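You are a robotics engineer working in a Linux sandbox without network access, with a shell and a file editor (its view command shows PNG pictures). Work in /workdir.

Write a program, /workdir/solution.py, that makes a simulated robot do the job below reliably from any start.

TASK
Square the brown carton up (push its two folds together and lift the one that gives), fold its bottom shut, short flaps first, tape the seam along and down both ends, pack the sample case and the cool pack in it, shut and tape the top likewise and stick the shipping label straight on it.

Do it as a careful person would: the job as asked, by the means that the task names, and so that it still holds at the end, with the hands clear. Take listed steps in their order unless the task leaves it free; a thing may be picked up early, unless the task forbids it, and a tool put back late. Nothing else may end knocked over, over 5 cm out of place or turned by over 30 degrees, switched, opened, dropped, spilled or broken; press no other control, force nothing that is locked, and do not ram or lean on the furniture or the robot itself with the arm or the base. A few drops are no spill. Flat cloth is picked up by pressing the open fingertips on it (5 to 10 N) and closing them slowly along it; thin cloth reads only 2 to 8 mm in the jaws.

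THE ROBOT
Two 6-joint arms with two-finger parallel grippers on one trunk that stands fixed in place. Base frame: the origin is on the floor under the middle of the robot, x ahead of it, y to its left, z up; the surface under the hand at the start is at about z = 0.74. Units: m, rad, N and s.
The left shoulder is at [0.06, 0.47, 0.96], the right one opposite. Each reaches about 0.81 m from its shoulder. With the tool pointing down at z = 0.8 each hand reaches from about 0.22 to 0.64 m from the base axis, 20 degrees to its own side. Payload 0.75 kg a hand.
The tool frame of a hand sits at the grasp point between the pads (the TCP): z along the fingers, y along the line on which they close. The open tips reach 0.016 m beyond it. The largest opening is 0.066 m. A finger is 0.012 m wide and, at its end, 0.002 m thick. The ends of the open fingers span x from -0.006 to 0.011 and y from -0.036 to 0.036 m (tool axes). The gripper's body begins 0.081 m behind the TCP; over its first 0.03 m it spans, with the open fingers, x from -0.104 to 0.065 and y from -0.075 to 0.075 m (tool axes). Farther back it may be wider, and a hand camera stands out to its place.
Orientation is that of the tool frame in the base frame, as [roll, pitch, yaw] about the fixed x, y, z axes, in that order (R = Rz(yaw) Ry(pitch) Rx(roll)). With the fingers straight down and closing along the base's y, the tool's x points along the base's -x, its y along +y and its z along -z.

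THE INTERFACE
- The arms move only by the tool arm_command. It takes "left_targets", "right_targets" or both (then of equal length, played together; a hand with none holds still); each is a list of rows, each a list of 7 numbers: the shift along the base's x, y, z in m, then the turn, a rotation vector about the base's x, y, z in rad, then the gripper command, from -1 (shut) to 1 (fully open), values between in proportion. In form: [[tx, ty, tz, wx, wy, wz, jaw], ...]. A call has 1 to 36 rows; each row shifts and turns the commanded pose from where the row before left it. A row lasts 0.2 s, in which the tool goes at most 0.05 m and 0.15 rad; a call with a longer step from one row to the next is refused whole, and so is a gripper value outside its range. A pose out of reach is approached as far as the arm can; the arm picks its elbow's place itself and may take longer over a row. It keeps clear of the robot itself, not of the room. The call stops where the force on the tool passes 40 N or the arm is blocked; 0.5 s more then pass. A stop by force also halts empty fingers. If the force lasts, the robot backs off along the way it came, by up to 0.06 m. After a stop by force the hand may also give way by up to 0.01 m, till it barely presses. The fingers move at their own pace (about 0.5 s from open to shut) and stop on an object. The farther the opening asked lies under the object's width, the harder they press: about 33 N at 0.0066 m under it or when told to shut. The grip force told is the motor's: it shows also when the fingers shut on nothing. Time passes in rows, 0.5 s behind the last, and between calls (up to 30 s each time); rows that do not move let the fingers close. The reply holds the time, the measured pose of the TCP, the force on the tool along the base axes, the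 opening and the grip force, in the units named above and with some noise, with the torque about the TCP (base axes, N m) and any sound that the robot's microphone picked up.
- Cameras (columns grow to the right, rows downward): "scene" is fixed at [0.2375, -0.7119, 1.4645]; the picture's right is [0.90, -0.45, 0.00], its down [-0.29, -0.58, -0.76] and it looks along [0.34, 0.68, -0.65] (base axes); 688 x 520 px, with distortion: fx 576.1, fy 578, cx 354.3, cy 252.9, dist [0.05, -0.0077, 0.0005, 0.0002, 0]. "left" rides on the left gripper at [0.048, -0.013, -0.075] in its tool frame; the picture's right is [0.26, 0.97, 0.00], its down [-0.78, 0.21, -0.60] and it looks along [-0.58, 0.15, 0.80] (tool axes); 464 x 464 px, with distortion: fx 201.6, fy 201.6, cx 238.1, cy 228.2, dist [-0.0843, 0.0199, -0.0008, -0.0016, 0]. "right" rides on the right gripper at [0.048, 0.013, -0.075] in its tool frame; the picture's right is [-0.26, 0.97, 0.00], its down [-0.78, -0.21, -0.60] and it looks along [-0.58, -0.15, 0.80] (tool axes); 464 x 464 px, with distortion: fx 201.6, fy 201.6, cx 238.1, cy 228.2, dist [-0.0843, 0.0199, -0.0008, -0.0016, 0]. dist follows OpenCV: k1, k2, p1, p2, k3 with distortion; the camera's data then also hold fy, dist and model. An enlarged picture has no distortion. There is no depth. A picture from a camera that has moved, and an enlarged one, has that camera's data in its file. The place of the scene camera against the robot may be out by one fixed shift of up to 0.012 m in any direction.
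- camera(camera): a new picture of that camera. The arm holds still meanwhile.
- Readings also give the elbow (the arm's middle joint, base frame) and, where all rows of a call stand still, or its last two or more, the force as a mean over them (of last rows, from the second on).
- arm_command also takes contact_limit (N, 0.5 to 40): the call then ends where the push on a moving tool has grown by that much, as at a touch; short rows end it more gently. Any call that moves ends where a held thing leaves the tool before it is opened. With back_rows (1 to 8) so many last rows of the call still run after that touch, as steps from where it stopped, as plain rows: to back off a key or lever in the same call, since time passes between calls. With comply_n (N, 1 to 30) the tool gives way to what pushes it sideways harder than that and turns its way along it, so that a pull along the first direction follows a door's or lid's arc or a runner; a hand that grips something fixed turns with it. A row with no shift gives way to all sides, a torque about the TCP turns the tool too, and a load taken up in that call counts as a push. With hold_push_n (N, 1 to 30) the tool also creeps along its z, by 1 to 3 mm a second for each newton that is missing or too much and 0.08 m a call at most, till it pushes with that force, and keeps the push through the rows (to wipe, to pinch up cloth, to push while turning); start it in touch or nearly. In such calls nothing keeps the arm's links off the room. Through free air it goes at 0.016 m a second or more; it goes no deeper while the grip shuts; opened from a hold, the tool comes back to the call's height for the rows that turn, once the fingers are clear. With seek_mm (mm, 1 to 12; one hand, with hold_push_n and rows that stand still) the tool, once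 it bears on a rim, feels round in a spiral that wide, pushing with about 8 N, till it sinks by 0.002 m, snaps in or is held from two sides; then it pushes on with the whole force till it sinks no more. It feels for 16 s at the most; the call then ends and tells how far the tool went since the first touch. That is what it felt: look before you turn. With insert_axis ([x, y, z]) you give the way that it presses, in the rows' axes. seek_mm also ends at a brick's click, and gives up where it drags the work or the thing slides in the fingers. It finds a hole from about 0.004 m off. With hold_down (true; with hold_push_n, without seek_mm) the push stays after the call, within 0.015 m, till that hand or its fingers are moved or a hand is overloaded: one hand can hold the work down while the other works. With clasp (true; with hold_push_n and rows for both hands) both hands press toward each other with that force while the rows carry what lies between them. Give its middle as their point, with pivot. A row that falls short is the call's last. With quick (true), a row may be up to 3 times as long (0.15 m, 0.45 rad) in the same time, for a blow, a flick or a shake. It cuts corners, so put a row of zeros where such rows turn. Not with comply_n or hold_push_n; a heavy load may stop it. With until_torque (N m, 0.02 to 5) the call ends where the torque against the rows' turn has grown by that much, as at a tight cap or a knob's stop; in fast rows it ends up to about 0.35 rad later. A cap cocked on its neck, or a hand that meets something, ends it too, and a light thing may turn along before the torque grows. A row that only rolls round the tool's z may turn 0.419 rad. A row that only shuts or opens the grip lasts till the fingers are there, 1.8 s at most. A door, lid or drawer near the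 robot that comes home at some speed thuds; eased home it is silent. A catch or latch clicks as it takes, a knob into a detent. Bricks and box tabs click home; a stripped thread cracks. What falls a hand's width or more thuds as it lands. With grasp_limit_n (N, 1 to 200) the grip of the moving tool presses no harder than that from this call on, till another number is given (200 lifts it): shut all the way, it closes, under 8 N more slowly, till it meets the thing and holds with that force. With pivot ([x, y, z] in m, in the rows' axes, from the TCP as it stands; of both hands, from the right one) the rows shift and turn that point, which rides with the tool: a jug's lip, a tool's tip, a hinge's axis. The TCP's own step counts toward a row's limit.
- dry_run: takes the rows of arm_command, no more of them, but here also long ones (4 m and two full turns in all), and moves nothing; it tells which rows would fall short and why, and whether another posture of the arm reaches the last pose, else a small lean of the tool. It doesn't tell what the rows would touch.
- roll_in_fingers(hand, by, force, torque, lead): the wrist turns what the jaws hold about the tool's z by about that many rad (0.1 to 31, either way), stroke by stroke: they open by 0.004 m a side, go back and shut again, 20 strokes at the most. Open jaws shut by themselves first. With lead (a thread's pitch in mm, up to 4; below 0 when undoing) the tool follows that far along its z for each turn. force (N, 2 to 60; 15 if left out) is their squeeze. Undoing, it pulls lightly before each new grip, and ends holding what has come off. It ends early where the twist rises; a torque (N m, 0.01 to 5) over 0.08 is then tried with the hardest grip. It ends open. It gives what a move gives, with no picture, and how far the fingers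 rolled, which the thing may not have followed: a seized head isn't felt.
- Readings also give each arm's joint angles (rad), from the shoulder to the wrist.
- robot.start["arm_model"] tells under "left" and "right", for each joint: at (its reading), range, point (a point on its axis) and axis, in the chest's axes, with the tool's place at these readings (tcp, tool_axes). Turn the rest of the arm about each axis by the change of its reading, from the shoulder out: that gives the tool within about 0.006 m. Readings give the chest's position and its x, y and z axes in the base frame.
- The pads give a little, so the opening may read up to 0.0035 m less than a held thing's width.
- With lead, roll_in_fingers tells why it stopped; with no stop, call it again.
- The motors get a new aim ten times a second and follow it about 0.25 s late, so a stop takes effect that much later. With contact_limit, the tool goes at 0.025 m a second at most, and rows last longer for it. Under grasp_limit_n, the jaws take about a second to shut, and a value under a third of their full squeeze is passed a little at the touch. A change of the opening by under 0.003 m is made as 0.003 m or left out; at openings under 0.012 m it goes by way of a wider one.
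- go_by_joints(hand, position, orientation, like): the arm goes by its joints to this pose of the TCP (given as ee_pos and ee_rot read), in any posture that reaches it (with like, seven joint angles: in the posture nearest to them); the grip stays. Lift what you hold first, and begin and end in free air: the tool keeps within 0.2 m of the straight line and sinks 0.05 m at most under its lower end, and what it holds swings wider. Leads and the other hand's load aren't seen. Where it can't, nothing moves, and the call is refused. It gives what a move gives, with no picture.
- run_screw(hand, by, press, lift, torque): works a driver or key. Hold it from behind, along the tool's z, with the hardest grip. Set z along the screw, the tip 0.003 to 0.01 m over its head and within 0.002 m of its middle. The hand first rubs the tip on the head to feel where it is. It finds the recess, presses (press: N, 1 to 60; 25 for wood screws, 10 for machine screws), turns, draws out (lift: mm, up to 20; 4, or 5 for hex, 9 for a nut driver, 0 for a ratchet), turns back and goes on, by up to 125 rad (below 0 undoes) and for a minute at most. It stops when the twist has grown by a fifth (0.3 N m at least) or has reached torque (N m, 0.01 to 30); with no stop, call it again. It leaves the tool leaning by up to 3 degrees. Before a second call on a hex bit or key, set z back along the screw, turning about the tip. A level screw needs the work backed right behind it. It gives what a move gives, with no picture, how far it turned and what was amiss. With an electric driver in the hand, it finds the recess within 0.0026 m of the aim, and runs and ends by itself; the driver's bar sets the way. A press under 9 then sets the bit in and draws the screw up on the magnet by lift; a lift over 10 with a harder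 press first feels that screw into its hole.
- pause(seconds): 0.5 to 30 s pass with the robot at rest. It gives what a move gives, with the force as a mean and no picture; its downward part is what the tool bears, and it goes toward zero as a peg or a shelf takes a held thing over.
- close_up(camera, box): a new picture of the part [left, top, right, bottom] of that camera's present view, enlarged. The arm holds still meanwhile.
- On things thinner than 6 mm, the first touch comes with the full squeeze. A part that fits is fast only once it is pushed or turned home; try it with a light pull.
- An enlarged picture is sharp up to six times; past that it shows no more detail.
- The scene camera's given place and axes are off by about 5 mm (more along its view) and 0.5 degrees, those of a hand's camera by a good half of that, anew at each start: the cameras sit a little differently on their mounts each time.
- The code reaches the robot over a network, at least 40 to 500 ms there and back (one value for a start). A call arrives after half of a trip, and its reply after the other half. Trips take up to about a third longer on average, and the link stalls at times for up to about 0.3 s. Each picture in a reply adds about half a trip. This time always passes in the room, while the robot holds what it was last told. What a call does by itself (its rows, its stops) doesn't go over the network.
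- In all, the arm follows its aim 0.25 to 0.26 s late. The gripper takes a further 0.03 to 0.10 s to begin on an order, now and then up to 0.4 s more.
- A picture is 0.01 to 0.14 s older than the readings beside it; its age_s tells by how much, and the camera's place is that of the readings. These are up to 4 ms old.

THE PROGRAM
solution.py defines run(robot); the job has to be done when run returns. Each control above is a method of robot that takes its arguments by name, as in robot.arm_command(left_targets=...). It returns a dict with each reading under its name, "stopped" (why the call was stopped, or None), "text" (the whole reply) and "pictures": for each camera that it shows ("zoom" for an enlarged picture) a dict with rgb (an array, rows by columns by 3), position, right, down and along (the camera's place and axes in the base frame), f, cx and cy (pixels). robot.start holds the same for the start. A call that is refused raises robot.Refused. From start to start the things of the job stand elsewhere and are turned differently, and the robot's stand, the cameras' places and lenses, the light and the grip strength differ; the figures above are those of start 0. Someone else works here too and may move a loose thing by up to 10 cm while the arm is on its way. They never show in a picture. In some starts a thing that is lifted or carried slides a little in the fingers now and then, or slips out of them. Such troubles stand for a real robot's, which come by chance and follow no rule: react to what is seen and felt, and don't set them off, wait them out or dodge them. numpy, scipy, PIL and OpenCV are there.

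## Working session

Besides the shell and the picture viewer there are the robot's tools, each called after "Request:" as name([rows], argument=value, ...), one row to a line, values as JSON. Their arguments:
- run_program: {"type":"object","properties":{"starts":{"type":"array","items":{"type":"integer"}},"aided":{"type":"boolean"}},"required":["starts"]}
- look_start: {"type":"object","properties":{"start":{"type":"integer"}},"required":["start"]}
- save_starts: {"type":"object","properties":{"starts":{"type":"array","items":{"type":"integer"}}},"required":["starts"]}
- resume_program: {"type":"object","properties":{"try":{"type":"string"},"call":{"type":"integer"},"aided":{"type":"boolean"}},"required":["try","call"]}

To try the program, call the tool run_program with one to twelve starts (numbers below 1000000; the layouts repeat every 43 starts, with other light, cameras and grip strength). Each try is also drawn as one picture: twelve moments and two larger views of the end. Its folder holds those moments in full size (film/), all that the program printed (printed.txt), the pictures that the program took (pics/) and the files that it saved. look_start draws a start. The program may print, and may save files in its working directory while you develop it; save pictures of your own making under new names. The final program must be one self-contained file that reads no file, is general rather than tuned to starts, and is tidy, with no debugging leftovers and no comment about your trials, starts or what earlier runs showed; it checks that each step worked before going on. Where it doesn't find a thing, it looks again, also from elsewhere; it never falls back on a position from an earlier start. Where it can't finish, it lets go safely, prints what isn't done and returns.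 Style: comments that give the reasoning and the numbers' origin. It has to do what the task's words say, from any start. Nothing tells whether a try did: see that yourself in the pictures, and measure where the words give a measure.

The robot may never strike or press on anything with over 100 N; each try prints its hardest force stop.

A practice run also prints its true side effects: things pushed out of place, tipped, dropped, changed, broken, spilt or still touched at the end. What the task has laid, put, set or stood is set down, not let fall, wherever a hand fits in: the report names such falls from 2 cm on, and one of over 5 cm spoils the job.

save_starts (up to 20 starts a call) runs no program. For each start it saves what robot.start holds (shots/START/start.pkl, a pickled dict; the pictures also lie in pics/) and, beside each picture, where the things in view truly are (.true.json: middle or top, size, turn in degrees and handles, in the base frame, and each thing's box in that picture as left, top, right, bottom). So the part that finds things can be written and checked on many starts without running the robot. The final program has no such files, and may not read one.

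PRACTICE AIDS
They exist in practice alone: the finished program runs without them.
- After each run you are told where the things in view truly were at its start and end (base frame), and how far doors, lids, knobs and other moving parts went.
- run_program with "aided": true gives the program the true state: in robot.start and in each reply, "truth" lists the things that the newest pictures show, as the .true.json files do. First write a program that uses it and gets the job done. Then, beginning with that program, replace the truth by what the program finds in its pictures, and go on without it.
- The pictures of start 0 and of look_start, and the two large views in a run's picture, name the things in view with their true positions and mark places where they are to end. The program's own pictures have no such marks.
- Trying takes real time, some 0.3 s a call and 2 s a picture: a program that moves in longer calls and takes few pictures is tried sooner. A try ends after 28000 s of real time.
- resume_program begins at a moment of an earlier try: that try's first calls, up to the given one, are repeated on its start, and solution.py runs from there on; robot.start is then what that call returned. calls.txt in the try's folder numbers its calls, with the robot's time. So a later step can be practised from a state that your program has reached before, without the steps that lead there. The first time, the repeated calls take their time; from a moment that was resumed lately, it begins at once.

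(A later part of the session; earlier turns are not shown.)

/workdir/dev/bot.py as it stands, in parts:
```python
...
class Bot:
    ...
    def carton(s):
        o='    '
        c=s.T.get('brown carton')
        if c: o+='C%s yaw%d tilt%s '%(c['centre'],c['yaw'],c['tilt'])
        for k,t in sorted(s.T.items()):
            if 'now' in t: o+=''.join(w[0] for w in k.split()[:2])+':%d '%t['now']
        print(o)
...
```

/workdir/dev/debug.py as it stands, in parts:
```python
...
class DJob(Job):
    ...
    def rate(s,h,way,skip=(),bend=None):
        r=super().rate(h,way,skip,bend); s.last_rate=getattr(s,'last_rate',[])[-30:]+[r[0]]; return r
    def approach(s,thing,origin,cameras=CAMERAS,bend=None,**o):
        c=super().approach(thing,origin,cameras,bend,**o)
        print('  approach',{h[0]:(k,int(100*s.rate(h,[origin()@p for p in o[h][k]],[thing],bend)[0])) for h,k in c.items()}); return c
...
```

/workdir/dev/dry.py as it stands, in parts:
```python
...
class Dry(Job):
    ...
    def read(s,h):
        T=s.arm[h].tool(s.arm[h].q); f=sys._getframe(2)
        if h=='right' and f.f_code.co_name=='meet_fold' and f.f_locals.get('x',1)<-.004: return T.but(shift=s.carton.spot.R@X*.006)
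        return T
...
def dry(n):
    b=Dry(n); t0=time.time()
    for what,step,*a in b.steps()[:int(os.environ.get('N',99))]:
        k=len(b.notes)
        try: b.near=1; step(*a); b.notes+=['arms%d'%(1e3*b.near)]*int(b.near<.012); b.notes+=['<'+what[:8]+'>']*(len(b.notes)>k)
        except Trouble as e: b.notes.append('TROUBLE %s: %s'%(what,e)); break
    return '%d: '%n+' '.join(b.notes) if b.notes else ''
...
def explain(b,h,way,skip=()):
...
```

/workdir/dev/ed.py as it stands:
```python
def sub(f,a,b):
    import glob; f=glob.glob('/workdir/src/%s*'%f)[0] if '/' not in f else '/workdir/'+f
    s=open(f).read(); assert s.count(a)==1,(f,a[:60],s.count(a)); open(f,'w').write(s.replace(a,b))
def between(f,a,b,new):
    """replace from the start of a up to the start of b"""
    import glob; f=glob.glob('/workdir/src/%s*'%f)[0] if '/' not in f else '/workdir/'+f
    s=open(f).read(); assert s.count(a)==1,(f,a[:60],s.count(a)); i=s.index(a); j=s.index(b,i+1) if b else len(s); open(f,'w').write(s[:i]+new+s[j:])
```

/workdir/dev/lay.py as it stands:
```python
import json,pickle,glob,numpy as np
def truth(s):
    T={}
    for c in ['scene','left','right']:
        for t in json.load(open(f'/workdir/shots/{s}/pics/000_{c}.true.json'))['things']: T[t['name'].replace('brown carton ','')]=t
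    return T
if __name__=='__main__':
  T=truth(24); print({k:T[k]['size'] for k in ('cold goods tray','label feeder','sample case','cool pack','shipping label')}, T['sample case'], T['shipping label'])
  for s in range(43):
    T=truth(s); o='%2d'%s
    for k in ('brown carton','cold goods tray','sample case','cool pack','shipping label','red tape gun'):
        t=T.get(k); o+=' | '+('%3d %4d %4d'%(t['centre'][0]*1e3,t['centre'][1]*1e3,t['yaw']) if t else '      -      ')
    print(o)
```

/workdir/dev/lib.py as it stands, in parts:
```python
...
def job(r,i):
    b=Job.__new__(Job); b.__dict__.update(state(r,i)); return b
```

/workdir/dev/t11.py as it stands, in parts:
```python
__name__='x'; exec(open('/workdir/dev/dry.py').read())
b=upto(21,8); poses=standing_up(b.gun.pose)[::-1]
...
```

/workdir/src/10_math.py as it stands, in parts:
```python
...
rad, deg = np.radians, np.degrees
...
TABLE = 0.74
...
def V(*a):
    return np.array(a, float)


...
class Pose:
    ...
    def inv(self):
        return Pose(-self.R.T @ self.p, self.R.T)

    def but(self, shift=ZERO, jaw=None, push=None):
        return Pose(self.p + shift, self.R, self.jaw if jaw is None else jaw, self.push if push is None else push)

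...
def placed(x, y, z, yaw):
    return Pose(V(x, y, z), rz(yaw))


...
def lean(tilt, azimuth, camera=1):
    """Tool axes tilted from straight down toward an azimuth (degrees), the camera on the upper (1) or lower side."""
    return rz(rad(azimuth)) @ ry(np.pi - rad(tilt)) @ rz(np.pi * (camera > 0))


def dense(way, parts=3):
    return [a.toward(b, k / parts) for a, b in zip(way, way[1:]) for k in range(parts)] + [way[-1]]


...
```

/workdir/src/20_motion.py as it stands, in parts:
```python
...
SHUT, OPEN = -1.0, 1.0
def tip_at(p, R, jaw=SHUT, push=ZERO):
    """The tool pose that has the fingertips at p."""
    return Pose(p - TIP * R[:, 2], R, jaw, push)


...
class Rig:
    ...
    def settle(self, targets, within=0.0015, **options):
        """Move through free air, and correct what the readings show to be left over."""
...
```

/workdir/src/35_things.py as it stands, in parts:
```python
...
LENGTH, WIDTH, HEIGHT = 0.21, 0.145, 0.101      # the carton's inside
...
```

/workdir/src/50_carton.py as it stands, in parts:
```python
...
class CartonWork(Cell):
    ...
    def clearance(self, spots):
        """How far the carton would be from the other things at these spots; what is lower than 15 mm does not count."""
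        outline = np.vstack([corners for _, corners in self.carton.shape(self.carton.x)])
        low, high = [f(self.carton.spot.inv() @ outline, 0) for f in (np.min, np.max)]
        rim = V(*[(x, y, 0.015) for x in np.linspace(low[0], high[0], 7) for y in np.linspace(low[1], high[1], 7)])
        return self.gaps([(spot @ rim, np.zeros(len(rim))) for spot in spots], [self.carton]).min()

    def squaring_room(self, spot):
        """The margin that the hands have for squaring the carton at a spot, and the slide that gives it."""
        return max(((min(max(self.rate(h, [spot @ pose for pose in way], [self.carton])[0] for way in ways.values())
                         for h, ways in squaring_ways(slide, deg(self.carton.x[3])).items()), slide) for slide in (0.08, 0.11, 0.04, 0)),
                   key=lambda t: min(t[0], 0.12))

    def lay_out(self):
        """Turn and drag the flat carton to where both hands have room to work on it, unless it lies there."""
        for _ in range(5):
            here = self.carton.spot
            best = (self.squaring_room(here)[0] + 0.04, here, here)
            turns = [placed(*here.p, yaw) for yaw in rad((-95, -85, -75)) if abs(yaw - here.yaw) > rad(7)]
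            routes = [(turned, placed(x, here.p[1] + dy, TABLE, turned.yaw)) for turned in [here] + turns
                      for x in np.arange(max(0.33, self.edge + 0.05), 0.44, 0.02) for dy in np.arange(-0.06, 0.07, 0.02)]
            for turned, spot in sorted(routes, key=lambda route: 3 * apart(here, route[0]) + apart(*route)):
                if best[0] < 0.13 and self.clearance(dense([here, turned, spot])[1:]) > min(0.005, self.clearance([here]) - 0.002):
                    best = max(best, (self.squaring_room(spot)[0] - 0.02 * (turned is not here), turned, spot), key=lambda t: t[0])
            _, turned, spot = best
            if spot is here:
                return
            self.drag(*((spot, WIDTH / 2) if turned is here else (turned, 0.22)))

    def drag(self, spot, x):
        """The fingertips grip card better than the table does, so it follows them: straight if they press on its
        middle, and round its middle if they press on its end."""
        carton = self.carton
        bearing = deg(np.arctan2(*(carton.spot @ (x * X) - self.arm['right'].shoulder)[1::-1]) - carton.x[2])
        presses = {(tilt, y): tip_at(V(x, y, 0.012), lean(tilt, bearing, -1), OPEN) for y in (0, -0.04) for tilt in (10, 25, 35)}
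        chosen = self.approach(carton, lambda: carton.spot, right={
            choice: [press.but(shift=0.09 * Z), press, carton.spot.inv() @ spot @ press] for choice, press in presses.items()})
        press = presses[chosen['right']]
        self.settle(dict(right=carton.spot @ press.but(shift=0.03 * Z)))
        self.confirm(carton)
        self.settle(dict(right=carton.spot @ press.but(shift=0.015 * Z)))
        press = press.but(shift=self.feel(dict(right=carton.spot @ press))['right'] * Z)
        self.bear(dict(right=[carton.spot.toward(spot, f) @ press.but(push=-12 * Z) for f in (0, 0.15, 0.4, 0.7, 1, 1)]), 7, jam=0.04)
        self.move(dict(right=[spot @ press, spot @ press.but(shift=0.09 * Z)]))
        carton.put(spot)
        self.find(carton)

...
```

```bash
cd /workdir && sed -n 280,311p src/40_cell.py; sed -n 1,75p src/50_carton.py; cat dev/dry.py
```

```text
        the best one and looks again, until the thing is found where it was expected. Tells the choices."""
        self.rest(*[h for h in HANDS if h not in options and not self.goal(h).push.any()])
        for _ in range(4):
            before, chosen = origin(), {}
            for h, ways in options.items():
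                rated = {choice: self.rate(h, [before @ pose for pose in way], [thing], bend) for choice, way in ways.items()}
                # Among those with room enough, the earlier and the nearer ones are preferred.
                costs = [0.004 * k + 0.003 * np.abs(q - self.arm[h].q).max() - min(margin, 0.18) for k, (margin, q) in enumerate(rated.values())]
                chosen[h] = list(rated)[int(np.argmin(costs))]
                margin, q = rated[chosen[h]]
                if margin < -0.04:      # the boxes and the joints' ends are set with that much to spare
                    raise Trouble('the %s hand has no room to get at the %s' % (h, thing.name))
                if other(h) in options and other(h) not in chosen and self.gap_to_partner(h, [self.cloud(h, q, OPEN)]) < 0.02:
                    self.rest(other(h))
                self.travel(h, before @ ways[chosen[h]][0], q)
            if self.find(thing, cameras) and apart(before, origin()) < 0.02:
                return chosen
        raise Trouble('the %s does not stay where it is seen' % thing.name)

    def fetch(self, h, thing, options):
        """Approach a thing that is to be carried off. Each choice has a way at the thing, in its axes, and a way
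        where it is to go; the wrist has to be bent alike for both."""
        room = {(bend, choice): min(self.rate(h, [thing.pose @ pose for pose in here], [thing], bend)[0],
                                    self.rate(h, there, [thing, self.carton], bend)[0], 0.12)
                for bend in np.sign(self.arm[h].q[4]) * V(1, -1) for choice, (here, there) in options.items()}
        bend, best = max(room, key=room.get)
        if room[bend, best] < -0.04:
            raise Trouble('the %s hand has no room to bring the %s' % (h, thing.name))
        return self.approach(thing, lambda: thing.pose, (h, 'scene'), bend, **{h: {
            choice: here for choice, (here, _) in options.items() if room[bend, choice] > room[bend, best] - 0.02}})[h]


# ---------------------------------------------------------------- opening, turning and shifting the carton

# Where the carton is closed and taped, its seam pointing at the robot: farther off the gun does not reach the far
# wall, nearer by it has no room between the near wall and the trunk.
BENCH = placed(0.385, -0.135, TABLE, rad(-2))
# There, but turned so that each hand can come straight at one of its ends.
ASKEW = placed(0.375, -0.13, TABLE, rad(-75))
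# The crease about which the right wall rises, in the axes of the flat carton.
HINGE = V(0.1, 0, 0.004)
# How the carton is opened: its corner angle, the left hand's push, the right one's toward it and along the wall (N).
OPENING = ((2, 6, 8, 0), (10, 13, 15, 0), (22, 11, 13, 0), (40, 4, 5, 2), (48, 2, 2, 4), (80, 2, 2, 4), (92, 3, 2, 7))


def left_stop(roll, x, z, corner, force=0):
    """The shut left fingers as a stop at the left fold, in the axes of the flat carton. They lean out of the way
    of the wall as that rises."""
    tilt = np.interp(corner, (40, 80, 92), (20, 40, 50))
    return tip_at(V(x, 0, z), rx(rad(roll)) @ lean(tilt, 0, -1), SHUT, force * X)


def claw_at(x, z, push=ZERO):
    """The outer finger of the open right hand at the right fold. It leans, as the fold opens only under an edge."""
    R = lean(22, 180) @ rz(-SQUARE)
    return tip_at(V(x, 0, z) - 0.033 * R[:, 1] * np.sign(R[0, 1]), R, OPEN, push)


def lifting(hinge, corner, slide=0, squeeze=0, down=0, beyond=0):
    """The claw on the arc of the right fold: it pushes toward the left fold, and along the wall to stay hooked in."""
    wall = V(np.cos(rad(corner)), 0, np.sin(rad(corner)))
    x, _, z = hinge + slide * X + (WIDTH + beyond) * wall
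    return claw_at(x, z, -squeeze * unit(LENGTH * X + WIDTH * wall) - down * wall)


def squaring_ways(slide, corner):
    """The ways that each hand may take if the carton slides this far to make room for the left one."""
    stops = ((-0.12, 0.09, corner), (-0.118, 0.002, corner), (slide - 0.115, 0.016, 92), (slide - 0.13, 0.05, 90), (slide - 0.17, 0.12, 86))
    outside = lifting(HINGE + 0.02 * X, corner)
    return dict(left={roll: [left_stop(roll, *stop) for stop in stops] for roll in (0, -16, 16)},
                right={0: [outside.but(shift=0.08 * Z), outside.but(shift=-0.007 * Z), lifting(HINGE, max(corner, 40)),
                           lifting(HINGE, 92, slide), lifting(HINGE, 134, slide)]})


def turning_path(start, end, corners, lift):
    """Poses from one stance to another, with the lowest corner so far off the table in between."""
    between = [start.toward(end, f) for f in np.linspace(0, 1, 7)]
    return [start] + [pose.but(shift=(TABLE + lift - (pose @ corners)[:, 2].min()) * Z) for pose in between] + [end]


class CartonWork(Cell):

    def take_stock(self):
        """After a mishap, see from several sides which state the carton is in."""
        carton, views, fits = self.carton, [self.view(name) for name in CAMERAS], []
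        for h in HANDS:
            if not self.arm[h].held:
                views += filter(None, [self.view_from_elsewhere(h, carton.pose.p, 0.35)])
                self.rest(h)
        for state in carton.variants():
            carton.state = state
            fits.append((self.measure(carton, views), carton.state))
        # A later variant has more freedom, so it has to fit clearly better.
        best = max(share for share, _ in fits)
        carton.state = next(state for share, state in fits if share >= best - 0.03)
        if best:
            carton.former = []

    def clearance(self, spots):
        """How far the carton would be from the other things at these spots; what is lower than 15 mm does not count."""
        outline = np.vstack([corners for _, corners in self.carton.shape(self.carton.x)])
        low, high = [f(self.carton.spot.inv() @ outline, 0) for f in (np.min, np.max)]
        rim = V(*[(x, y, 0.015) for x in np.linspace(low[0], high[0], 7) for y in np.linspace(low[1], high[1], 7)])
        return self.gaps([(spot @ rim, np.zeros(len(rim))) for spot in spots], [self.carton]).min()

    def squaring_room(self, spot):
        """The margin that the hands have for squaring the carton at a spot, and the slide that gives it."""
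"""planning check without physics: python3 dev/dry.py [layouts]"""
exec(open('/workdir/dev/lib.py').read())
import traceback,os
KNOWN={4:{'brown carton':dict(centre=[.477,-.159],yaw=-106),'red tape gun':dict(centre=[.538,-.477],yaw=-17)},10:{'brown carton':dict(centre=[.45,-.08],yaw=-100)},13:{'red tape gun':dict(centre=[.439,-.53],yaw=-22)},17:{'red tape gun':dict(centre=[.491,-.506],yaw=-14)}}
try: KNOWN.update(pickle.load(open('/workdir/dev/known.pkl','rb')))
except FileNotFoundError: pass
EDGES=pickle.load(open("/workdir/dev/edges.pkl","rb"))
class Robot:
    class Refused(Exception): pass
    def __init__(s,st): s.start=st
class Dry(Job):
    def __init__(s,n):
        super().__init__(Robot(shot(n))); T={**truth(n),**KNOWN.get(n,{})}; c=T['brown carton']; s.layout=n; s.notes=[]; s.calls=0; s.flips=0
        T.setdefault('red tape gun',dict(centre=[c['centre'][0]+.04,c['centre'][1]-.372],yaw=0))
        for th,k in ((s.carton,'brown carton'),(s.gun,'red tape gun'),(s.label,'shipping label'),(s.case,'sample case'),(s.pack,'cool pack')):
            th.x[:3]=*T[k]['centre'][:2],rad(T[k]['yaw']+90*(th is s.label)); th.seen=True
    def call(s,name,**k): s.calls+=1; s.flips+=name=='go_by_joints'; return dict(stopped=None,text='')
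    def joints(s,h): return s.arm[h].q if s.arm[h].q is not None else super().joints(h)
    def read(s,h):
        T=s.arm[h].tool(s.arm[h].q); f=sys._getframe(2)
        if h=='right' and f.f_code.co_name=='meet_fold' and f.f_locals.get('x',1)<-.004: return T.but(shift=s.carton.spot.R@X*.006)
        return T
    def width(s,h): return .022 if getattr(s,'last',None) is s.gun else .051
    def heard(s,x): return True
    def twist(s,h):
        x=(s.carton.rim.inv()@(s.goal(h)@s.arm[h].point))[0]-s.bias[0]
        return 0 if abs(x)>WALL else -np.sign(x)*(1 if s.goal(h).push.any() else .2)
    def check_grip(s,*a): pass
    def view(s,name): s.calls+=1; return s
    def measure(s,*a,**k): return True
    def measure_held(s,*a,**k): return True
    def see_label(s,e,*a): return None if e.p[0]>.5 else e
    def taped(s,*a,**k): return True
    def survey(s):
        s.rest(*HANDS); s.edge=EDGES[s.layout]; s.furnish()
    def travel(s,h,pose,q=None):
        if q is not None and getattr(s,'rated',.25)<.1 and sys._getframe(1).f_code.co_name!='approach': s.notes.append('(%d)'%(100*s.rated))
        super().travel(h,pose,q)
    def rate(s,*a):
        r=super().rate(*a); s.rated=r[0]; return r
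    def swing(s,h,qs,jaw):
        a=s.arm[h]
        if a.held and a.held[0] is s.gun:
            t=max(abs(np.cross(a.tool(q).R@a.load[1],Z)@a.tool(q).R[:,1]) for q in qs)
            if t>.032: s.notes.append('TQ%d'%(1e3*t))
        return super().swing(h,qs,jaw)
    def drag(s,spot,x): s.notes.append('drag%s%d'%((1e3*(spot.p-s.carton.spot.p)[:2]).round(),deg(spot.yaw-s.carton.spot.yaw))); super().drag(spot,x)
    def move(s,ways,**k):
        super().move(ways,**k); g=s.gap_to_partner('left',[s.cloud('left',s.arm['left'].q,s.goal('left').jaw)])[0]
        s.near=min(getattr(s,'near',1),g)
    def feel(s,poses,*a): s.move(poses); return {h:0. for h in poses}
    def approach(s,thing,origin,cameras=CAMERAS,bend=None,**o):
        s.last=thing
        try: c=super().approach(thing,origin,cameras,bend,**o)
        except Trouble:
            s.notes.append('!'+' '.join('%.2f'%max(s.rate(h,[origin()@p for p in w],[thing],bend)[0] for w in o[h].values()) for h in o)); raise
        m=[100*s.rate(h,[origin()@p for p in o[h][k]],[thing],bend)[0] for h,k in c.items()]
        if min(m)<7.5: s.notes.append('/'.join('%d'%x for x in m))
        return c
def dry(n):
    b=Dry(n); t0=time.time()
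    for what,step,*a in b.steps()[:int(os.environ.get('N',99))]:
        k=len(b.notes)
        try: b.near=1; step(*a); b.notes+=['arms%d'%(1e3*b.near)]*int(b.near<.012); b.notes+=['<'+what[:8]+'>']*(len(b.notes)>k)
        except Trouble as e: b.notes.append('TROUBLE %s: %s'%(what,e)); break
    return '%d: '%n+' '.join(b.notes) if b.notes else ''
if __name__=='__main__':
    from multiprocessing import Pool
    with Pool(2) as P:
        for l in P.imap(dry,[int(a) for a in sys.argv[1:]] or range(43)): l and print(l,flush=True)
def explain(b,h,way,skip=()):
    m,q=Job.rate(b,h,way,skip); arm=b.arm[h]; print('rate %.2f'%m)
    for p in way:
        q=arm.solve(p,q); P,r=b.cloud(h,q,-1 if p.jaw is None else p.jaw,False); names=['table','trunk','foot','foot','foot','foot','back','tray'][:len(b.fixtures)]; boxes=list(b.fixtures)
        for t in b.things:
            for x in t.bounds(): boxes.append(x); names.append(t.name)
        g=[]
        for K,half in boxes:
            d=np.abs((P-K.p)@K.R)-half; d=np.linalg.norm(np.maximum(d,0),axis=1)+np.minimum(d.max(1),0)-r; g.append((d.min(),d.argmin()))
        print(np.round(p.p,3),np.round(q,2),[(names[k],int(1e3*g[k][0]),int(g[k][1])) for k in np.argsort([x[0] for x in g])[:2]])
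def upto(n,i):
    b=Dry(n)
    for what,step,*a in b.steps()[:i]: step(*a)
    return b
```

View /workdir/runs/092_start1105/pics/000_scene.png

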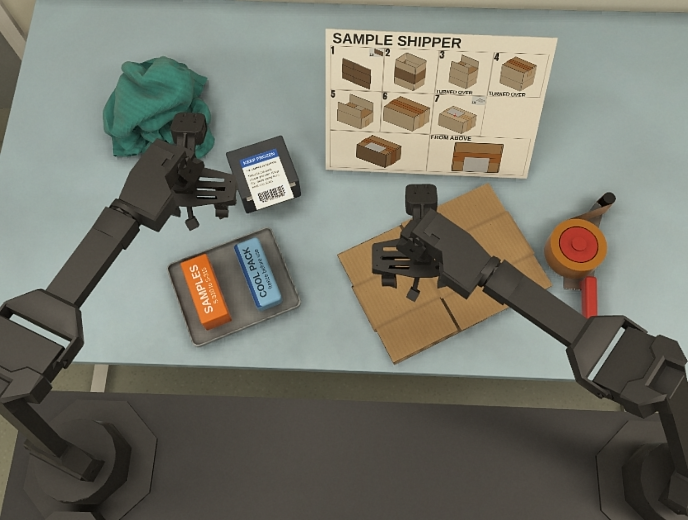

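```bash
cd /workdir && sed -n 262,282p src/40_cell.py; cat dev/lib.py | head -80; cat > /tmp/a.py <<'E'
src=open('/workdir/dev/dry.py').read().replace("if __name__=='__main__':","if 0:")
exec(src)
b=job('092_start1105',1)
print(b.edge,b.carton.x,b.gun.x)
print([ (np.round(p.p,3),h) for p,h in b.fixtures[6:]])
here=b.carton.spot
print('room here',b.squaring_room(here),'clear',b.clearance([here]))
for yaw in (-62,-75,-85,-95):
    t=placed(*here.p,rad(yaw))
    print(yaw,'turn clear',b.clearance(dense([here,t])[1:]))
    for x in np.arange(.31,.44,.02):
        print('  x %.2f'%x,' '.join('%5.2f/%4d'%(b.squaring_room(placed(x,here.p[1]+dy,TABLE,rad(yaw)))[0],1e3*b.clearance(dense([here,t,placed(x,here.p[1]+dy,TABLE,rad(yaw))])[1:])) for dy in np.arange(-.06,.07,.02)))
E
OMP_NUM_THREADS=1 python3 /tmp/a.py
```

```text
            raise Trouble('the pictures of the carton do not agree')
        for thing in self.things[1:]:
            if not self.measure(thing, views):
                self.find(thing)
        self.edge = table_edge(views)
        self.furnish()

    def furnish(self):
        """The tray lies under the two items, and the leaflet stands behind the line of the label feeder."""
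        tray = placed(*(self.pack.x[:2] + self.case.x[:2]) / 2, TABLE, self.case.x[2]), V(0.09, 0.11, 0.016)
        self.fixtures = ROOM + [leaflet(max(0.61, self.label.x[0])), tray]

    def on_table(self, spot, inside=0.095):
        """A spot, moved away from the robot if that is needed to have it so far inside the table's edge."""
        return spot.but(shift=max(0, self.edge + inside - spot.p[0]) * X)

    def approach(self, thing, origin, cameras=CAMERAS, bend=None, **options):
        """Each hand has options, {choice: way}, the ways given in the axes origin(). It goes to the beginning of
        the best one and looks again, until the thing is found where it was expected. Tells the choices."""
        self.rest(*[h for h in HANDS if h not in options and not self.goal(h).push.any()])
        for _ in range(4):
import pickle,sys,glob,json,time
from PIL import Image
for f in sorted(glob.glob('/workdir/src/[1-8]*.py')): exec(open(f).read())
np.set_printoptions(precision=2, suppress=True, linewidth=200)
sys.path.insert(0,'/workdir/dev')
from lay import truth
def states(run):
    S=pickle.load(open(f'/workdir/runs/{run}/states.pkl','rb')); return {k:pickle.loads(v) for k,v in S.items()}
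def P_(v): return Pose(*v[1:])
def raw(rep,h): return Pose(rep[h+'_ee_pos'], Rotation.from_euler('xyz', rep[h+'_ee_rot']).as_matrix())
def load(f):
    c=json.load(open(f[:-4]+'.json')); c={k:(np.array(v) if isinstance(v,list) else v) for k,v in c.items()}
    c['rgb']=np.array(Image.open(f).convert('RGB')); return c
def shot(s): return pickle.load(open(f'/workdir/shots/{s}/start.pkl','rb'))
ST=shot(0)
TOLD={h:raw(ST,h).inv()@given_pose(ST['pictures'][h]) for h in HANDS}
def optics_of(st):
    arms={h:Arm(h) for h in HANDS}
    for h,a in arms.items(): a.q=np.delete(st[h+'_joint angles'],2); a.goal=raw(st,h).but(jaw=1)
    O=Optics(arms,{h:raw(st,h).inv()@given_pose(st['pictures'][h]) for h in HANDS})
    for n,p in st['pictures'].items(): View(O,n,p)
    return O
def run_views(run,O=None):
    """all pictures of a run: (call number, View, reply before)"""
    S=states(run); H=pickle.load(open(f'/workdir/runs/{run}/hist.pkl','rb')); n0=max(S)-len(H)
    if O is None: O=optics_of({**S[0]['reply'],'pictures':{n:load(f'/workdir/runs/{run}/pics/000_{n}.png') for n in ('scene','left','right')}})
    F=[f for f in sorted(glob.glob(f'/workdir/runs/{run}/pics/*.png')) if '/000_' not in f]; out=[]
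    for i,(name,k,r) in enumerate(H):
        if name in('camera','close_up'):
            f=F.pop(0); st=S[n0+i]
            for h in HANDS: O.eye[h].arm.q=np.delete(st['reply'][h+'_joint angles'],2)
            w=View(O,k['camera'],load(f)); w.n=n0+i+1; w.T=S[n0+i+1]['T']; w.file=f; w.reply=st['reply']; out.append(w)
    return O,out
def overlay(view,solids,k=1,crop=False,reach=3):
    im=cv2.resize((view.rgb*175).clip(0,255).astype(np.uint8),None,fx=k,fy=k)
    col,w,uv,out=view.outline(solids)
    for c in set(col):
        m=col==c; off,j=view.edges(c,uv[m],out[m],reach)
        for p,o,jj in zip(uv[m],off,j):
            cv2.circle(im,tuple((((p+.5)*k-.5)*8).astype(int).tolist()),9,(0,255,0) if abs(o)<2.5 else (255,0,255) if jj else (80,80,255),-1,cv2.LINE_AA,3)
    if crop and len(uv):
        c=(uv.min(0)+uv.max(0))/2*k; h=(uv.max(0)-uv.min(0)).max()*k*.6+8; im=cv2.getRectSubPix(im,(int(2*h),int(2*h)),tuple(map(float,c)))
    return im
def sheet(ims,cols=4,w=400,labels=None):
    T=[]
    for i,im in enumerate(ims):
        f=w/max(im.shape[:2]); t=np.zeros((w,w,3),np.uint8); r=cv2.resize(im,None,fx=f,fy=f,interpolation=cv2.INTER_AREA)[:w,:w]; t[:r.shape[0],:r.shape[1]]=r
        if labels: cv2.putText(t,str(labels[i]),(3,14),0,.5,(255,255,0),1,cv2.LINE_AA)
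        T.append(t)
    while len(T)%cols: T.append(T[0]*0)
    Image.fromarray(np.vstack([np.hstack(T[i:i+cols]) for i in range(0,len(T),cols)])).save('/workdir/pics/s.png')
PAL=dict(dim=(70,70,70),black=(0,0,0),card=(190,140,70),roll=(255,255,0),orange=(255,100,0),red=(200,0,0),blue=(0,100,255),white=(255,255,255))
def classes(view):
    im=np.full(view.rgb.shape,160,np.uint8)
    for k,c in PAL.items(): im[view.masks[k]>0]=c
    return im
def calibrated(s,pin=True):
    O,W=run_views(f'069_start{s}'); t=W[-1].T['brown carton']; g=V(*t['centre'][:2],rad(t['yaw']),rad(2))
    for h in HANDS:
        o=np.median([Fit(lambda v:fingers(w.carrier@Pose(v,np.eye(3)),.066),ZERO,[.003]*3,[w],(12,8,5,3,3),True).x for w in W if w.eye.name==h],0); O.eye[h].mount=O.eye[h].told.but(shift=-o)
    O.learn(Fit(tube,g,[1e-3,1e-3,.005,1e-4],W[:1]+W[3:],(30,30,20,12,8,5,3,3)))
    for w in W: w.place()
    return O,W
def crop(w,p,half,im=None):
    uv,d=w.project(np.asarray(p)[None]); h=half*w.f[0]/d[0]
    return cv2.resize(cv2.getRectSubPix((w.rgb*175).clip(0,255).astype(np.uint8) if im is None else im,(int(2*h),int(2*h)),tuple(map(float,uv[0]))),(400,400),interpolation=cv2.INTER_CUBIC)
import types
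def register():
    m=sys.modules.setdefault('sol',types.ModuleType('sol'))
    for k,v in list(globals().items()):
        if isinstance(v,type): setattr(m,k,v)
register()
def rundir(r): return glob.glob('/workdir/runs/'+r+'*')[0]
def looks(r): return [pickle.loads(l) for l in pickle.load(open(rundir(r)+'/looks.pkl','rb'))]
def hist(r): return pickle.load(open(rundir(r)+'/hist.pkl','rb'))
def state(r,i): return pickle.loads(pickle.load(open(rundir(r)+'/states.pkl','rb'))[i])
def pic_file(r,n):
    """file of the picture taken by call n"""
    F=[f for f in sorted(glob.glob(rundir(r)+'/pics/*.png'),key=lambda f:int(f.split('/')[-1].split('_')[0])) if '/000_' not in f]
    N=[m for m,name,k,_ in hist(r) if name in('camera','close_up')]
0.24800000000000008 [ 0.42 -0.06 -1.07  0.03 -0.   -0.   -0.    0.    0.    0.   -0.   -0.  ] [ 0.46 -0.39 -0.07]
[(array([ 0.77, -0.25,  0.83]), array([0.1 , 0.35, 0.15])), (array([0.41, 0.29, 0.74]), array([0.09, 0.11, 0.02]))]
room here (np.float64(-0.041055944043438264), 0.08) clear -0.026959948717135904
-62 turn clear -0.02661630575757583
  x 0.31 -0.20/ -50 -0.20/ -50 -0.16/ -50 -0.02/ -50  0.03/ -50  0.03/ -50  0.03/ -50
  x 0.33 -0.20/ -30 -0.20/ -30 -0.20/ -30 -0.11/ -30  0.04/ -30  0.05/ -30  0.11/ -30
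  x 0.35 -0.20/ -26 -0.20/ -26 -0.20/ -26 -0.10/ -26  0.04/ -26  0.06/ -26  0.11/ -26
  x 0.37 -0.20/ -26 -0.20/ -26 -0.20/ -26 -0.08/ -26  0.04/ -26  0.07/ -26  0.11/ -26
  x 0.39 -0.20/ -26 -0.20/ -26 -0.20/ -26 -0.07/ -26  0.04/ -26  0.08/ -26  0.11/ -26
  x 0.41 -0.20/ -26 -0.20/ -26 -0.20/ -26 -0.06/ -26  0.04/ -26  0.10/ -26  0.11/ -26
  x 0.43 -0.03/ -33 -0.03/ -33 -0.03/ -33 -0.04/ -33 -0.03/ -33 -0.03/ -33 -0.03/ -33
-75 turn clear -0.01505017391176941
  x 0.31 -0.05/ -38 -0.08/ -38  0.11/ -38  0.11/ -38  0.11/ -38  0.11/ -38  0.11/ -38
  x 0.33 -0.06/ -18 -0.08/ -18  0.04/ -18  0.04/ -18  0.05/ -18  0.05/ -18  0.12/ -18
  x 0.35 -0.14/ -15 -0.12/ -15 -0.11/ -15 -0.10/ -15 -0.04/ -15  0.04/ -15  0.16/ -15
  x 0.37 -0.20/ -15 -0.20/ -15 -0.20/ -15 -0.20/ -15 -0.03/ -15  0.04/ -15  0.13/ -15
  x 0.39 -0.20/ -15 -0.20/ -15 -0.20/ -15 -0.20/ -15 -0.12/ -15  0.04/ -15  0.05/ -15
  x 0.41 -0.20/ -15 -0.20/ -15 -0.20/ -15 -0.20/ -15 -0.11/ -15  0.04/ -15  0.06/ -15
  x 0.43 -0.20/ -15 -0.20/ -15 -0.20/ -15 -0.20/ -15 -0.09/ -15  0.04/ -15  0.07/ -15
-85 turn clear -0.005399994960543109
  x 0.31  0.09/ -24 -0.08/ -24  0.01/ -24  0.17/ -24  0.18/ -24  0.18/ -24  0.18/ -24
  x 0.33  0.08/ -14 -0.08/ -14  0.03/  -5  0.16/  -5  0.18/  -5  0.18/  -5  0.18/  -5
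  x 0.35  0.07/ -14 -0.08/ -14  0.04/  -5  0.16/  -5  0.18/  -5  0.18/  -5  0.14/  -5
  x 0.37  0.05/ -14 -0.08/ -14  0.06/  -5  0.15/  -5  0.16/  -5  0.18/  -5  0.13/  -5
  x 0.39 -0.04/ -14 -0.08/ -14 -0.01/  -5  0.01/  -5  0.02/  -5  0.04/  -5  0.06/  -5
  x 0.41 -0.13/ -14 -0.20/ -14 -0.20/  -5 -0.19/  -5 -0.15/  -5  0.04/  -5  0.07/  -5
  x 0.43 -0.15/ -14 -0.20/ -14 -0.20/  -7 -0.20/  -5 -0.14/  -5  0.01/  -5  0.08/  -5
-95 turn clear 0.004869363188085396
  x 0.31  0.18/ -36  0.11/ -36  0.13/ -36  0.18/ -36  0.18/ -36  0.17/ -36  0.16/ -36
  x 0.33  0.14/ -16 -0.06/ -16  0.02/ -16  0.16/ -16  0.18/ -16  0.18/ -16  0.17/ -16
  x 0.35  0.12/ -14 -0.08/ -14  0.04/ -14  0.16/   2  0.18/   3  0.18/   3  0.12/   3
  x 0.37  0.10/ -14 -0.08/ -14  0.05/ -14  0.17/   3  0.18/   4  0.18/   4  0.15/   4
  x 0.39  0.09/ -14 -0.08/ -14  0.06/ -14  0.17/   4  0.18/   4  0.17/   4  0.13/   4
  x 0.41  0.08/ -14 -0.08/ -14  0.08/ -13  0.17/   4  0.18/   4  0.18/   4  0.13/   4
  x 0.43  0.06/ -14 -0.08/ -14  0.09/ -12  0.11/   4  0.12/   4  0.13/   4  0.15/   4
```

```bash
cd /workdir && cat > /tmp/a.py <<'E'
src=open('/workdir/dev/dry.py').read().replace("if __name__=='__main__':","if 0:")
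exec(src)
b=job('092_start1105',1)
carton=b.carton; here=carton.spot
spot=placed(*here.p,rad(-85)); x=.22
bearing = deg(np.arctan2(*(carton.spot @ (x * X) - b.arm['right'].shoulder)[1::-1]) - carton.x[2])
for y in (0,-.04,.04):
  for tilt in (10,25,35):
    press=tip_at(V(x, y, 0.012), lean(tilt, bearing, -1), OPEN)
    way=[here@p for p in [press.but(shift=0.09 * Z), press, carton.spot.inv() @ spot @ press]]
    print(y,tilt); explain(b,'right',way,[carton])
E
OMP_NUM_THREADS=1 python3 /tmp/a.py; cat src/35_things.py
```

```text
0 10
rate -0.04
[ 0.52 -0.25  0.86] [ 0.44  0.53  1.51 -0.01  0.91  0.02] [('tape gun', 87, 23), ('back', 92, 3)]
[ 0.52 -0.25  0.77] [ 0.44  0.69  1.57 -0.01  0.7   0.03] [('tape gun', 15, 23), ('carton', 41, 27)]
[ 0.44 -0.28  0.77] [ 0.51  0.5   1.96 -0.17  0.53  0.64] [('tape gun', 1, 22), ('carton', 41, 27)]
0 25
rate -0.06
[ 0.52 -0.26  0.86] [ 0.44  0.41  1.79 -0.02  0.49  0.03] [('tape gun', 77, 23), ('tape gun', 122, 23)]
[ 0.52 -0.26  0.77] [ 0.44  0.6   1.83 -0.03  0.26  0.05] [('tape gun', 6, 6), ('carton', 32, 27)]
[ 0.43 -0.28  0.77] [ 0.58  0.45  2.15 -0.93  0.27  1.44] [('tape gun', 0, 22), ('carton', 32, 27)]
0 35
rate -0.11
[ 0.52 -0.26  0.85] [ 0.43  0.36  1.95 -0.04  0.21  0.05] [('tape gun', 70, 23), ('tape gun', 110, 6)]
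[ 0.52 -0.26  0.77] [ 0.43  0.59  1.96  0.62 -0.04 -0.6 ] [('tape gun', -3, 21), ('carton', 25, 27)]
[ 0.43 -0.28  0.77] [ 0.63  0.47  2.25  1.34 -0.37 -0.79] [('tape gun', 6, 22), ('carton', 25, 27)]
-0.04 10
rate -0.04
[ 0.49 -0.27  0.86] [ 0.43  0.41  1.71 -0.01  0.83  0.02] [('tape gun', 85, 23), ('tape gun', 123, 23)]
[ 0.49 -0.27  0.77] [ 0.43  0.59  1.76 -0.01  0.6   0.02] [('tape gun', -4, 23), ('carton', 41, 27)]
[ 0.4  -0.28  0.77] [ 0.55  0.42  2.11 -0.21  0.46  0.72] [('tape gun', 25, 22), ('carton', 41, 27)]
-0.04 25
rate -0.11
[ 0.48 -0.28  0.86] [ 0.43  0.3   1.97 -0.01  0.42  0.02] [('tape gun', 77, 23), ('tape gun', 111, 23)]
[ 0.48 -0.28  0.77] [ 0.43  0.52  2.   -0.03  0.17  0.04] [('tape gun', -10, 23), ('carton', 32, 27)]
[ 0.39 -0.28  0.77] [ 0.64  0.39  2.29 -1.15  0.25  1.72] [('carton', 34, 27), ('tape gun', 38, 22)]
-0.04 35
rate -0.13
[ 0.48 -0.28  0.85] [ 0.43  0.26  2.11 -0.02  0.14  0.04] [('tape gun', 70, 23), ('tape gun', 98, 6)]
[ 0.48 -0.28  0.77] [ 0.43  0.52  2.13  0.03 -0.13 -0.02] [('tape gun', -13, 23), ('carton', 25, 27)]
[ 0.39 -0.28  0.77] [ 0.71  0.42  2.38  1.24 -0.42 -0.61] [('carton', 30, 27), ('tape gun', 36, 21)]
0.04 10
rate -0.04
[ 0.56 -0.23  0.86] [ 0.44  0.66  1.29 -0.01  1.01  0.03] [('back', 60, 3), ('tape gun', 93, 23)]
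[ 0.56 -0.23  0.77] [ 0.44  0.8   1.34 -0.01  0.81  0.03] [('back', 21, 3), ('tape gun', 29, 21)]
[ 0.48 -0.28  0.77] [ 0.47  0.58  1.79 -0.14  0.61  0.57] [('tape gun', -4, 23), ('carton', 41, 27)]
0.04 25
rate -0.06
[ 0.55 -0.24  0.86] [ 0.44  0.52  1.6  -0.02  0.57  0.04] [('tape gun', 83, 23), ('back', 94, 3)]
[ 0.55 -0.24  0.77] [ 0.44  0.69  1.64 -0.03  0.36  0.05] [('tape gun', 13, 21), ('carton', 32, 27)]
[ 0.47 -0.28  0.77] [ 0.53  0.52  2.   -0.73  0.3   1.18] [('tape gun', -6, 23), ('carton', 32, 23)]
0.04 35
rate -0.07
[ 0.55 -0.24  0.85] [ 0.44  0.46  1.77  3.1  -0.33 -3.08] [('tape gun', 76, 23), ('back', 103, 22)]
[ 0.55 -0.24  0.77] [ 0.44  0.67  1.79  3.01 -0.11 -2.99] [('tape gun', 6, 21), ('carton', 25, 27)]
[ 0.47 -0.28  0.77] [ 0.57  0.52  2.12  4.65  0.29 -4.16] [('tape gun', -6, 23), ('carton', 25, 23)]
# ---------------------------------------------------------------- the things
# Sizes in m, measured in pictures of them.

BOARD = 0.0036
LENGTH, WIDTH, HEIGHT = 0.21, 0.145, 0.101      # the carton's inside
FLAP, SLIT = 0.073, 0.0035
NEAR, FAR, LEFT, RIGHT = range(4)               # its walls and flaps, with x along the seam and z out of the upper end
OUTWARD = (-X, X, Y, -Y)
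REACH = (V(LENGTH, LENGTH, WIDTH, WIDTH) + BOARD) / 2       # from its middle to the middle of each wall
SQUARE = np.pi / 2
CUBE = V(*[(x, y, z) for x in (-1, 1) for y in (-1, 1) for z in (-1, 1)])


def block(middle, half, axes=np.eye(3)):
    return middle + (CUBE * half) @ axes


def drum(u, v, radius, low, high):
    a = np.arange(24) * np.pi / 12
    return np.vstack([np.column_stack([u + radius * np.cos(a), v + radius * np.sin(a), np.full(24, w)]) for w in (low, high)])


def fingers(tool, width):
    """The last 25 mm of both fingers."""
    sections = ((TIP, (-0.0012, 0.0088), 0.002), (TIP - 0.025, (-0.006, 0.0147), 0.0094))
    return [('black', tool @ V(*[(x, s * (width / 2 + y), z) for z, xs, thick in sections for x in xs for y in (0, thick)]))
            for s in (1, -1)]


class Thing:
    """A rigid thing that lies on the table. x holds its place and yaw, and for some things more."""
    level = TABLE           # the height of its frame
    turns = rad(np.arange(-180, 180, 20))       # the turns from its last yaw that a search tries
    loose = V(0.02, 0.02, 0.15)         # how far x may have changed since it was last seen
    solids, boxes = [], []              # in its own axes: what it looks like, and what the hands must keep out of
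    least_share = 0.6       # of its outline that has to be met
    thickness = 0           # between the fingers

    def __init__(self, name):
        self.name, self.x, self.seen = name, np.zeros(len(self.loose)), False

    def frame(self, x):
        return placed(x[0], x[1], self.level, x[2])

    @property
    def pose(self):
        return self.frame(self.x)

    def put(self, pose):
        self.x = np.r_[pose.p[:2], pose.yaw, self.x[3:]]

    def shape(self, x):
        return self.shape_at(self.frame(x))

    def shape_at(self, pose):
        return [(colour, pose @ corners) for colour, corners in self.solids]

    def bounds(self):
        return [(self.pose @ Pose(V(*middle), np.eye(3)), V(*half)) for middle, half in self.boxes]


class Item(Thing):
    """A box with rounded edges; x also holds the height of what it lies on."""
    turns = rad(np.arange(-80, 90, 20))
    loose = V(0.02, 0.02, 0.15, 0.002)

    def __init__(self, name, colour, size, radius):
        super().__init__(name)
        self.half, self.thickness = V(*size) / 2, size[1]
        self.x[3] = TABLE + 0.004
        bulges = ((1, 0, 0), (0, 1, 0), (0, 0, 1), (1, 1, 0), (1, 0, 1), (0, 1, 1))
        self.solids = [(colour, np.vstack([CUBE * (self.half - 0.0006 - radius + radius * unit(d)) for d in bulges]))]
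        self.boxes = [(ZERO, self.half)]

    def frame(self, x):
        return placed(x[0], x[1], x[3] + self.half[2], x[2])


class Gun(Thing):
    """Axes: x from the handle to the roller, y to the blade's side, z along the roller."""
    level = TABLE + 0.029
    roller = V(0.1415, -0.0505, 0)
    least_share, thickness = 0.74, 0.022
    solids = [('red', np.vstack([block(V(-0.0885, -0.017, 0), (0.0635, *half)) for half in ((0.009, 0.0135), (0.011, 0.0115))])),
              ('red', drum(0.037, 0.009, 0.0355, 0.0235, 0.0245)), ('roll', drum(0.037, 0.009, 0.053, -0.024, 0.0245))]
    boxes = [((-0.089, -0.017, -0.006), (0.065, 0.012, 0.023)), ((0.027, 0.009, 0), (0.063, 0.054, 0.029)),
             ((0.115, -0.04, 0), (0.04, 0.024, 0.029))]


class Label(Thing):
    """x runs from the bar code to the blue heading. In a hand that end droops."""
    solids = [('blue', block(V(0.0485, 0, 0), (0.0095, 0.0385, 1e-4))), ('white', block(V(-0.009, 0, 0), (0.048, 0.0385, 1e-4)))]
    boxes = [((0, 0, -0.015), (0.057, 0.038, 0.02))]
    least_share = 0.5


class FedLabel(Label):
    """Still on its feeder, which the bar code's end overhangs."""
    level = TABLE + 0.0746
    boxes = [((0.026, 0, -0.0375), (0.06, 0.06, 0.0375)), (ZERO, (0.057, 0.038, 0.001))]


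class Carton(Thing):
    """x also holds the angle between a long and a short wall, and how far the upper and the lower flaps are folded in.
    It lies as a 'tube' on a long wall, stands on the 'legs' of its open flaps, lies on an 'end' or stands 'upright';
    that is the same as turned 'over', but for which end counts as the upper one."""
    turns = rad(np.arange(-75, 76, 15))
    loose = np.r_[0.02, 0.02, 0.15, rad(0.3), np.full(8, rad(0.2))]
    least_share = 0.7

    def __init__(self, name):
        super().__init__(name)
        self.stance, self.x[2:4] = 'tube', (-SQUARE, rad(2))
        self.former = []        # while it is being turned: the state that it may fall back into

    @property
    def state(self):
        return self.stance, self.x, self.loose

    @state.setter
    def state(self, state):
        self.stance, self.x, self.loose = state

    def variants(self):
        """The states that a step which went wrong may have left."""
        states = self.former + [self.state]
        if self.stance == 'tube':
            changes = [dict(corner=(corner, 20)) for corner in (2, 40, 85)]
        elif self.stance == 'end' or self.former:
            changes = []
        else:
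            short = np.maximum(self.upper[:LEFT], 75)
            changes = [dict(upper=(upper, 20)) for upper in (self.upper, (*short, *self.upper[LEFT:]), (*short, 45, 45))]
        for change in changes:
            self.expect(**change)
            states.append(self.state)
        return states

    def expect(self, stance=None, corner=None, upper=None, lower=None):
        """Angles are given in degrees, as what is expected and by how much that may be off."""
        self.stance, self.x, self.loose = stance or self.stance, self.x.copy(), self.loose.copy()
        for part, angles in ((slice(3, 4), corner), (slice(4, 8), upper), (slice(8, 12), lower)):
            if angles is not None:
                self.x[part], self.loose[part] = rad(angles[0]), rad(angles[1])

    def frame(self, x, stance=None):
        spot, stance = placed(x[0], x[1], TABLE, x[2]), stance or self.stance
        if stance == 'tube':       # here x and y are the middle of the lower wall, and the bottom end faces the robot
            return spot @ Pose(V(WIDTH / 2 * np.cos(x[3]), 0, BOARD + WIDTH / 2 * np.sin(x[3])), rx(SQUARE))
        if stance == 'end':
            return spot @ Pose((LENGTH / 2 + BOARD) * Z, ry(-SQUARE))
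        if stance == 'over':
            return spot @ Pose((HEIGHT + BOARD) / 2 * Z, ry(np.pi))
        return spot.but(shift=(HEIGHT / 2 + (FLAP if stance == 'legs' else BOARD / 2)) * Z)

    @property
    def spot(self):
        return placed(self.x[0], self.x[1], TABLE, self.x[2])

    @property
    def rim(self):
        """The middle between the hinges of the upper long flaps."""
        return self.pose.but(shift=HEIGHT / 2 * Z)

    @property
    def upper(self):
        return deg(self.x[4:8])

    def panels(self, x):
        across = V(np.cos(x[3]), np.sin(x[3]), 0)
        walls = [(s * LENGTH / 2 * X, across, WIDTH, s * np.cross(across, Z), HEIGHT / 2 - BOARD) for s in (-1, 1)]
        walls += [(s * WIDTH / 2 * across, X, LENGTH, s * Y, HEIGHT / 2) for s in (1, -1)]
        for (middle, along, length, out, half), *angles in zip(walls, x[4:8], x[8:12]):
            middle = middle + out * BOARD / 2
            yield middle, V(length / 2, BOARD / 2, half), V(along, out, Z)
            for end, a in zip((Z, -Z), angles):
                way, face = end * np.cos(a) - out * np.sin(a), out * np.cos(a) + end * np.sin(a)
                yield middle + end * half + way * FLAP / 2, V(length / 2 - SLIT, BOARD / 2, FLAP / 2), V(along, face, way)

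    def shape(self, x):
        K = self.frame(x)
        return [('card', K @ block(*panel)) for panel in self.panels(x)]

    def bounds(self):
        corners = np.vstack([block(*panel) for panel in self.panels(self.x)])
        low, high = corners.min(0), corners.max(0)
        return [(self.pose @ Pose((low + high) / 2, np.eye(3)), (high - low) / 2)]
```

```bash
cd /workdir && cat > /tmp/e.py <<'E'
exec(open('/workdir/dev/ed.py').read())
sub('50','''            turns = [placed(*here.p, yaw) for yaw in rad((-95, -85, -75)) if abs(yaw - here.yaw) > rad(7)]
''','''            turns = [placed(*here.p, yaw) for yaw in rad((-95, -85, -75)) if abs(yaw - here.yaw) > rad(7)]
            turns = [turned for turned in turns if any(self.rate('right', [here @ pose for pose in way], [self.carton])[0] > 0
                                                       for way in self.dragging_ways(turned, FLAT_END).values())]
''')
sub('50','''            self.drag(*((spot, WIDTH / 2) if turned is here else (turned, 0.22)))

''','''            self.drag(*((spot, FLAT_MIDDLE) if turned is here else (turned, FLAT_END)))

    def dragging_ways(self, spot, x):
        """The ways, in the flat carton's axes, on which the right hand may press on it at x and take it to a spot."""
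        here = self.carton.spot
        bearing = deg(np.arctan2(*(here @ (x * X) - self.arm['right'].shoulder)[1::-1]) - here.yaw)
        presses = [tip_at(V(x, y, 0.012), lean(tilt, bearing, -1), OPEN) for y in (0, -0.04) for tilt in (10, 25, 35)]
        return dict(enumerate([press.but(shift=0.09 * Z), press, here.inv() @ spot @ press] for press in presses))

''')
between('50','''        carton = self.carton
        bearing = deg(np.arctan2(*(carton.spot @ (x * X)''','''        self.settle(dict(right=carton.spot @ press.but(shift=0.03 * Z)))''','''        carton, ways = self.carton, self.dragging_ways(spot, x)
        press = ways[self.approach(carton, lambda: carton.spot, right=ways)['right']][1]
''')
sub('50','''HINGE = V(0.1, 0, 0.004)
''','''HINGE = V(0.1, 0, 0.004)
# Where the flat carton is pressed on to drag it: in its middle, and 3 cm inside its right end.
FLAT_MIDDLE, FLAT_END = WIDTH / 2, 0.22
''')
E
cat dev/ed.py; python3 /tmp/e.py; sed -n 76,125p src/50_carton.py
```

```text
def sub(f,a,b):
    import glob; f=glob.glob('/workdir/src/%s*'%f)[0] if '/' not in f else '/workdir/'+f
    s=open(f).read(); assert s.count(a)==1,(f,a[:60],s.count(a)); open(f,'w').write(s.replace(a,b))
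def between(f,a,b,new):
    """replace from the start of a up to the start of b"""
    import glob; f=glob.glob('/workdir/src/%s*'%f)[0] if '/' not in f else '/workdir/'+f
    s=open(f).read(); assert s.count(a)==1,(f,a[:60],s.count(a)); i=s.index(a); j=s.index(b,i+1) if b else len(s); open(f,'w').write(s[:i]+new+s[j:])
    def squaring_room(self, spot):
        """The margin that the hands have for squaring the carton at a spot, and the slide that gives it."""
        return max(((min(max(self.rate(h, [spot @ pose for pose in way], [self.carton])[0] for way in ways.values())
                         for h, ways in squaring_ways(slide, deg(self.carton.x[3])).items()), slide) for slide in (0.08, 0.11, 0.04, 0)),
                   key=lambda t: min(t[0], 0.12))

    def lay_out(self):
        """Turn and drag the flat carton to where both hands have room to work on it, unless it lies there."""
        for _ in range(5):
            here = self.carton.spot
            best = (self.squaring_room(here)[0] + 0.04, here, here)
            turns = [placed(*here.p, yaw) for yaw in rad((-95, -85, -75)) if abs(yaw - here.yaw) > rad(7)]
            turns = [turned for turned in turns if any(self.rate('right', [here @ pose for pose in way], [self.carton])[0] > 0
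                                                       for way in self.dragging_ways(turned, FLAT_END).values())]
            routes = [(turned, placed(x, here.p[1] + dy, TABLE, turned.yaw)) for turned in [here] + turns
                      for x in np.arange(max(0.33, self.edge + 0.05), 0.44, 0.02) for dy in np.arange(-0.06, 0.07, 0.02)]
            for turned, spot in sorted(routes, key=lambda route: 3 * apart(here, route[0]) + apart(*route)):
                if best[0] < 0.13 and self.clearance(dense([here, turned, spot])[1:]) > min(0.005, self.clearance([here]) - 0.002):
                    best = max(best, (self.squaring_room(spot)[0] - 0.02 * (turned is not here), turned, spot), key=lambda t: t[0])
            _, turned, spot = best
            if spot is here:
                return
            self.drag(*((spot, FLAT_MIDDLE) if turned is here else (turned, FLAT_END)))

    def dragging_ways(self, spot, x):
        """The ways, in the flat carton's axes, on which the right hand may press on it at x and take it to a spot."""
        here = self.carton.spot
        bearing = deg(np.arctan2(*(here @ (x * X) - self.arm['right'].shoulder)[1::-1]) - here.yaw)
        presses = [tip_at(V(x, y, 0.012), lean(tilt, bearing, -1), OPEN) for y in (0, -0.04) for tilt in (10, 25, 35)]
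        return dict(enumerate([press.but(shift=0.09 * Z), press, here.inv() @ spot @ press] for press in presses))

    def drag(self, spot, x):
        """The fingertips grip card better than the table does, so it follows them: straight if they press on its
        middle, and round its middle if they press on its end."""
        carton, ways = self.carton, self.dragging_ways(spot, x)
        press = ways[self.approach(carton, lambda: carton.spot, right=ways)['right']][1]
        self.settle(dict(right=carton.spot @ press.but(shift=0.03 * Z)))
        self.confirm(carton)
        self.settle(dict(right=carton.spot @ press.but(shift=0.015 * Z)))
        press = press.but(shift=self.feel(dict(right=carton.spot @ press))['right'] * Z)
        self.bear(dict(right=[carton.spot.toward(spot, f) @ press.but(push=-12 * Z) for f in (0, 0.15, 0.4, 0.7, 1, 1)]), 7, jam=0.04)
        self.move(dict(right=[spot @ press, spot @ press.but(shift=0.09 * Z)]))
        carton.put(spot)
        self.find(carton)

    def square(self):
        """Push the two folds together and lift the right one, then fold it well over so that it springs back square."""
        carton = self.carton
        if abs(carton.x[3] - SQUARE) < rad(20):
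            return
```

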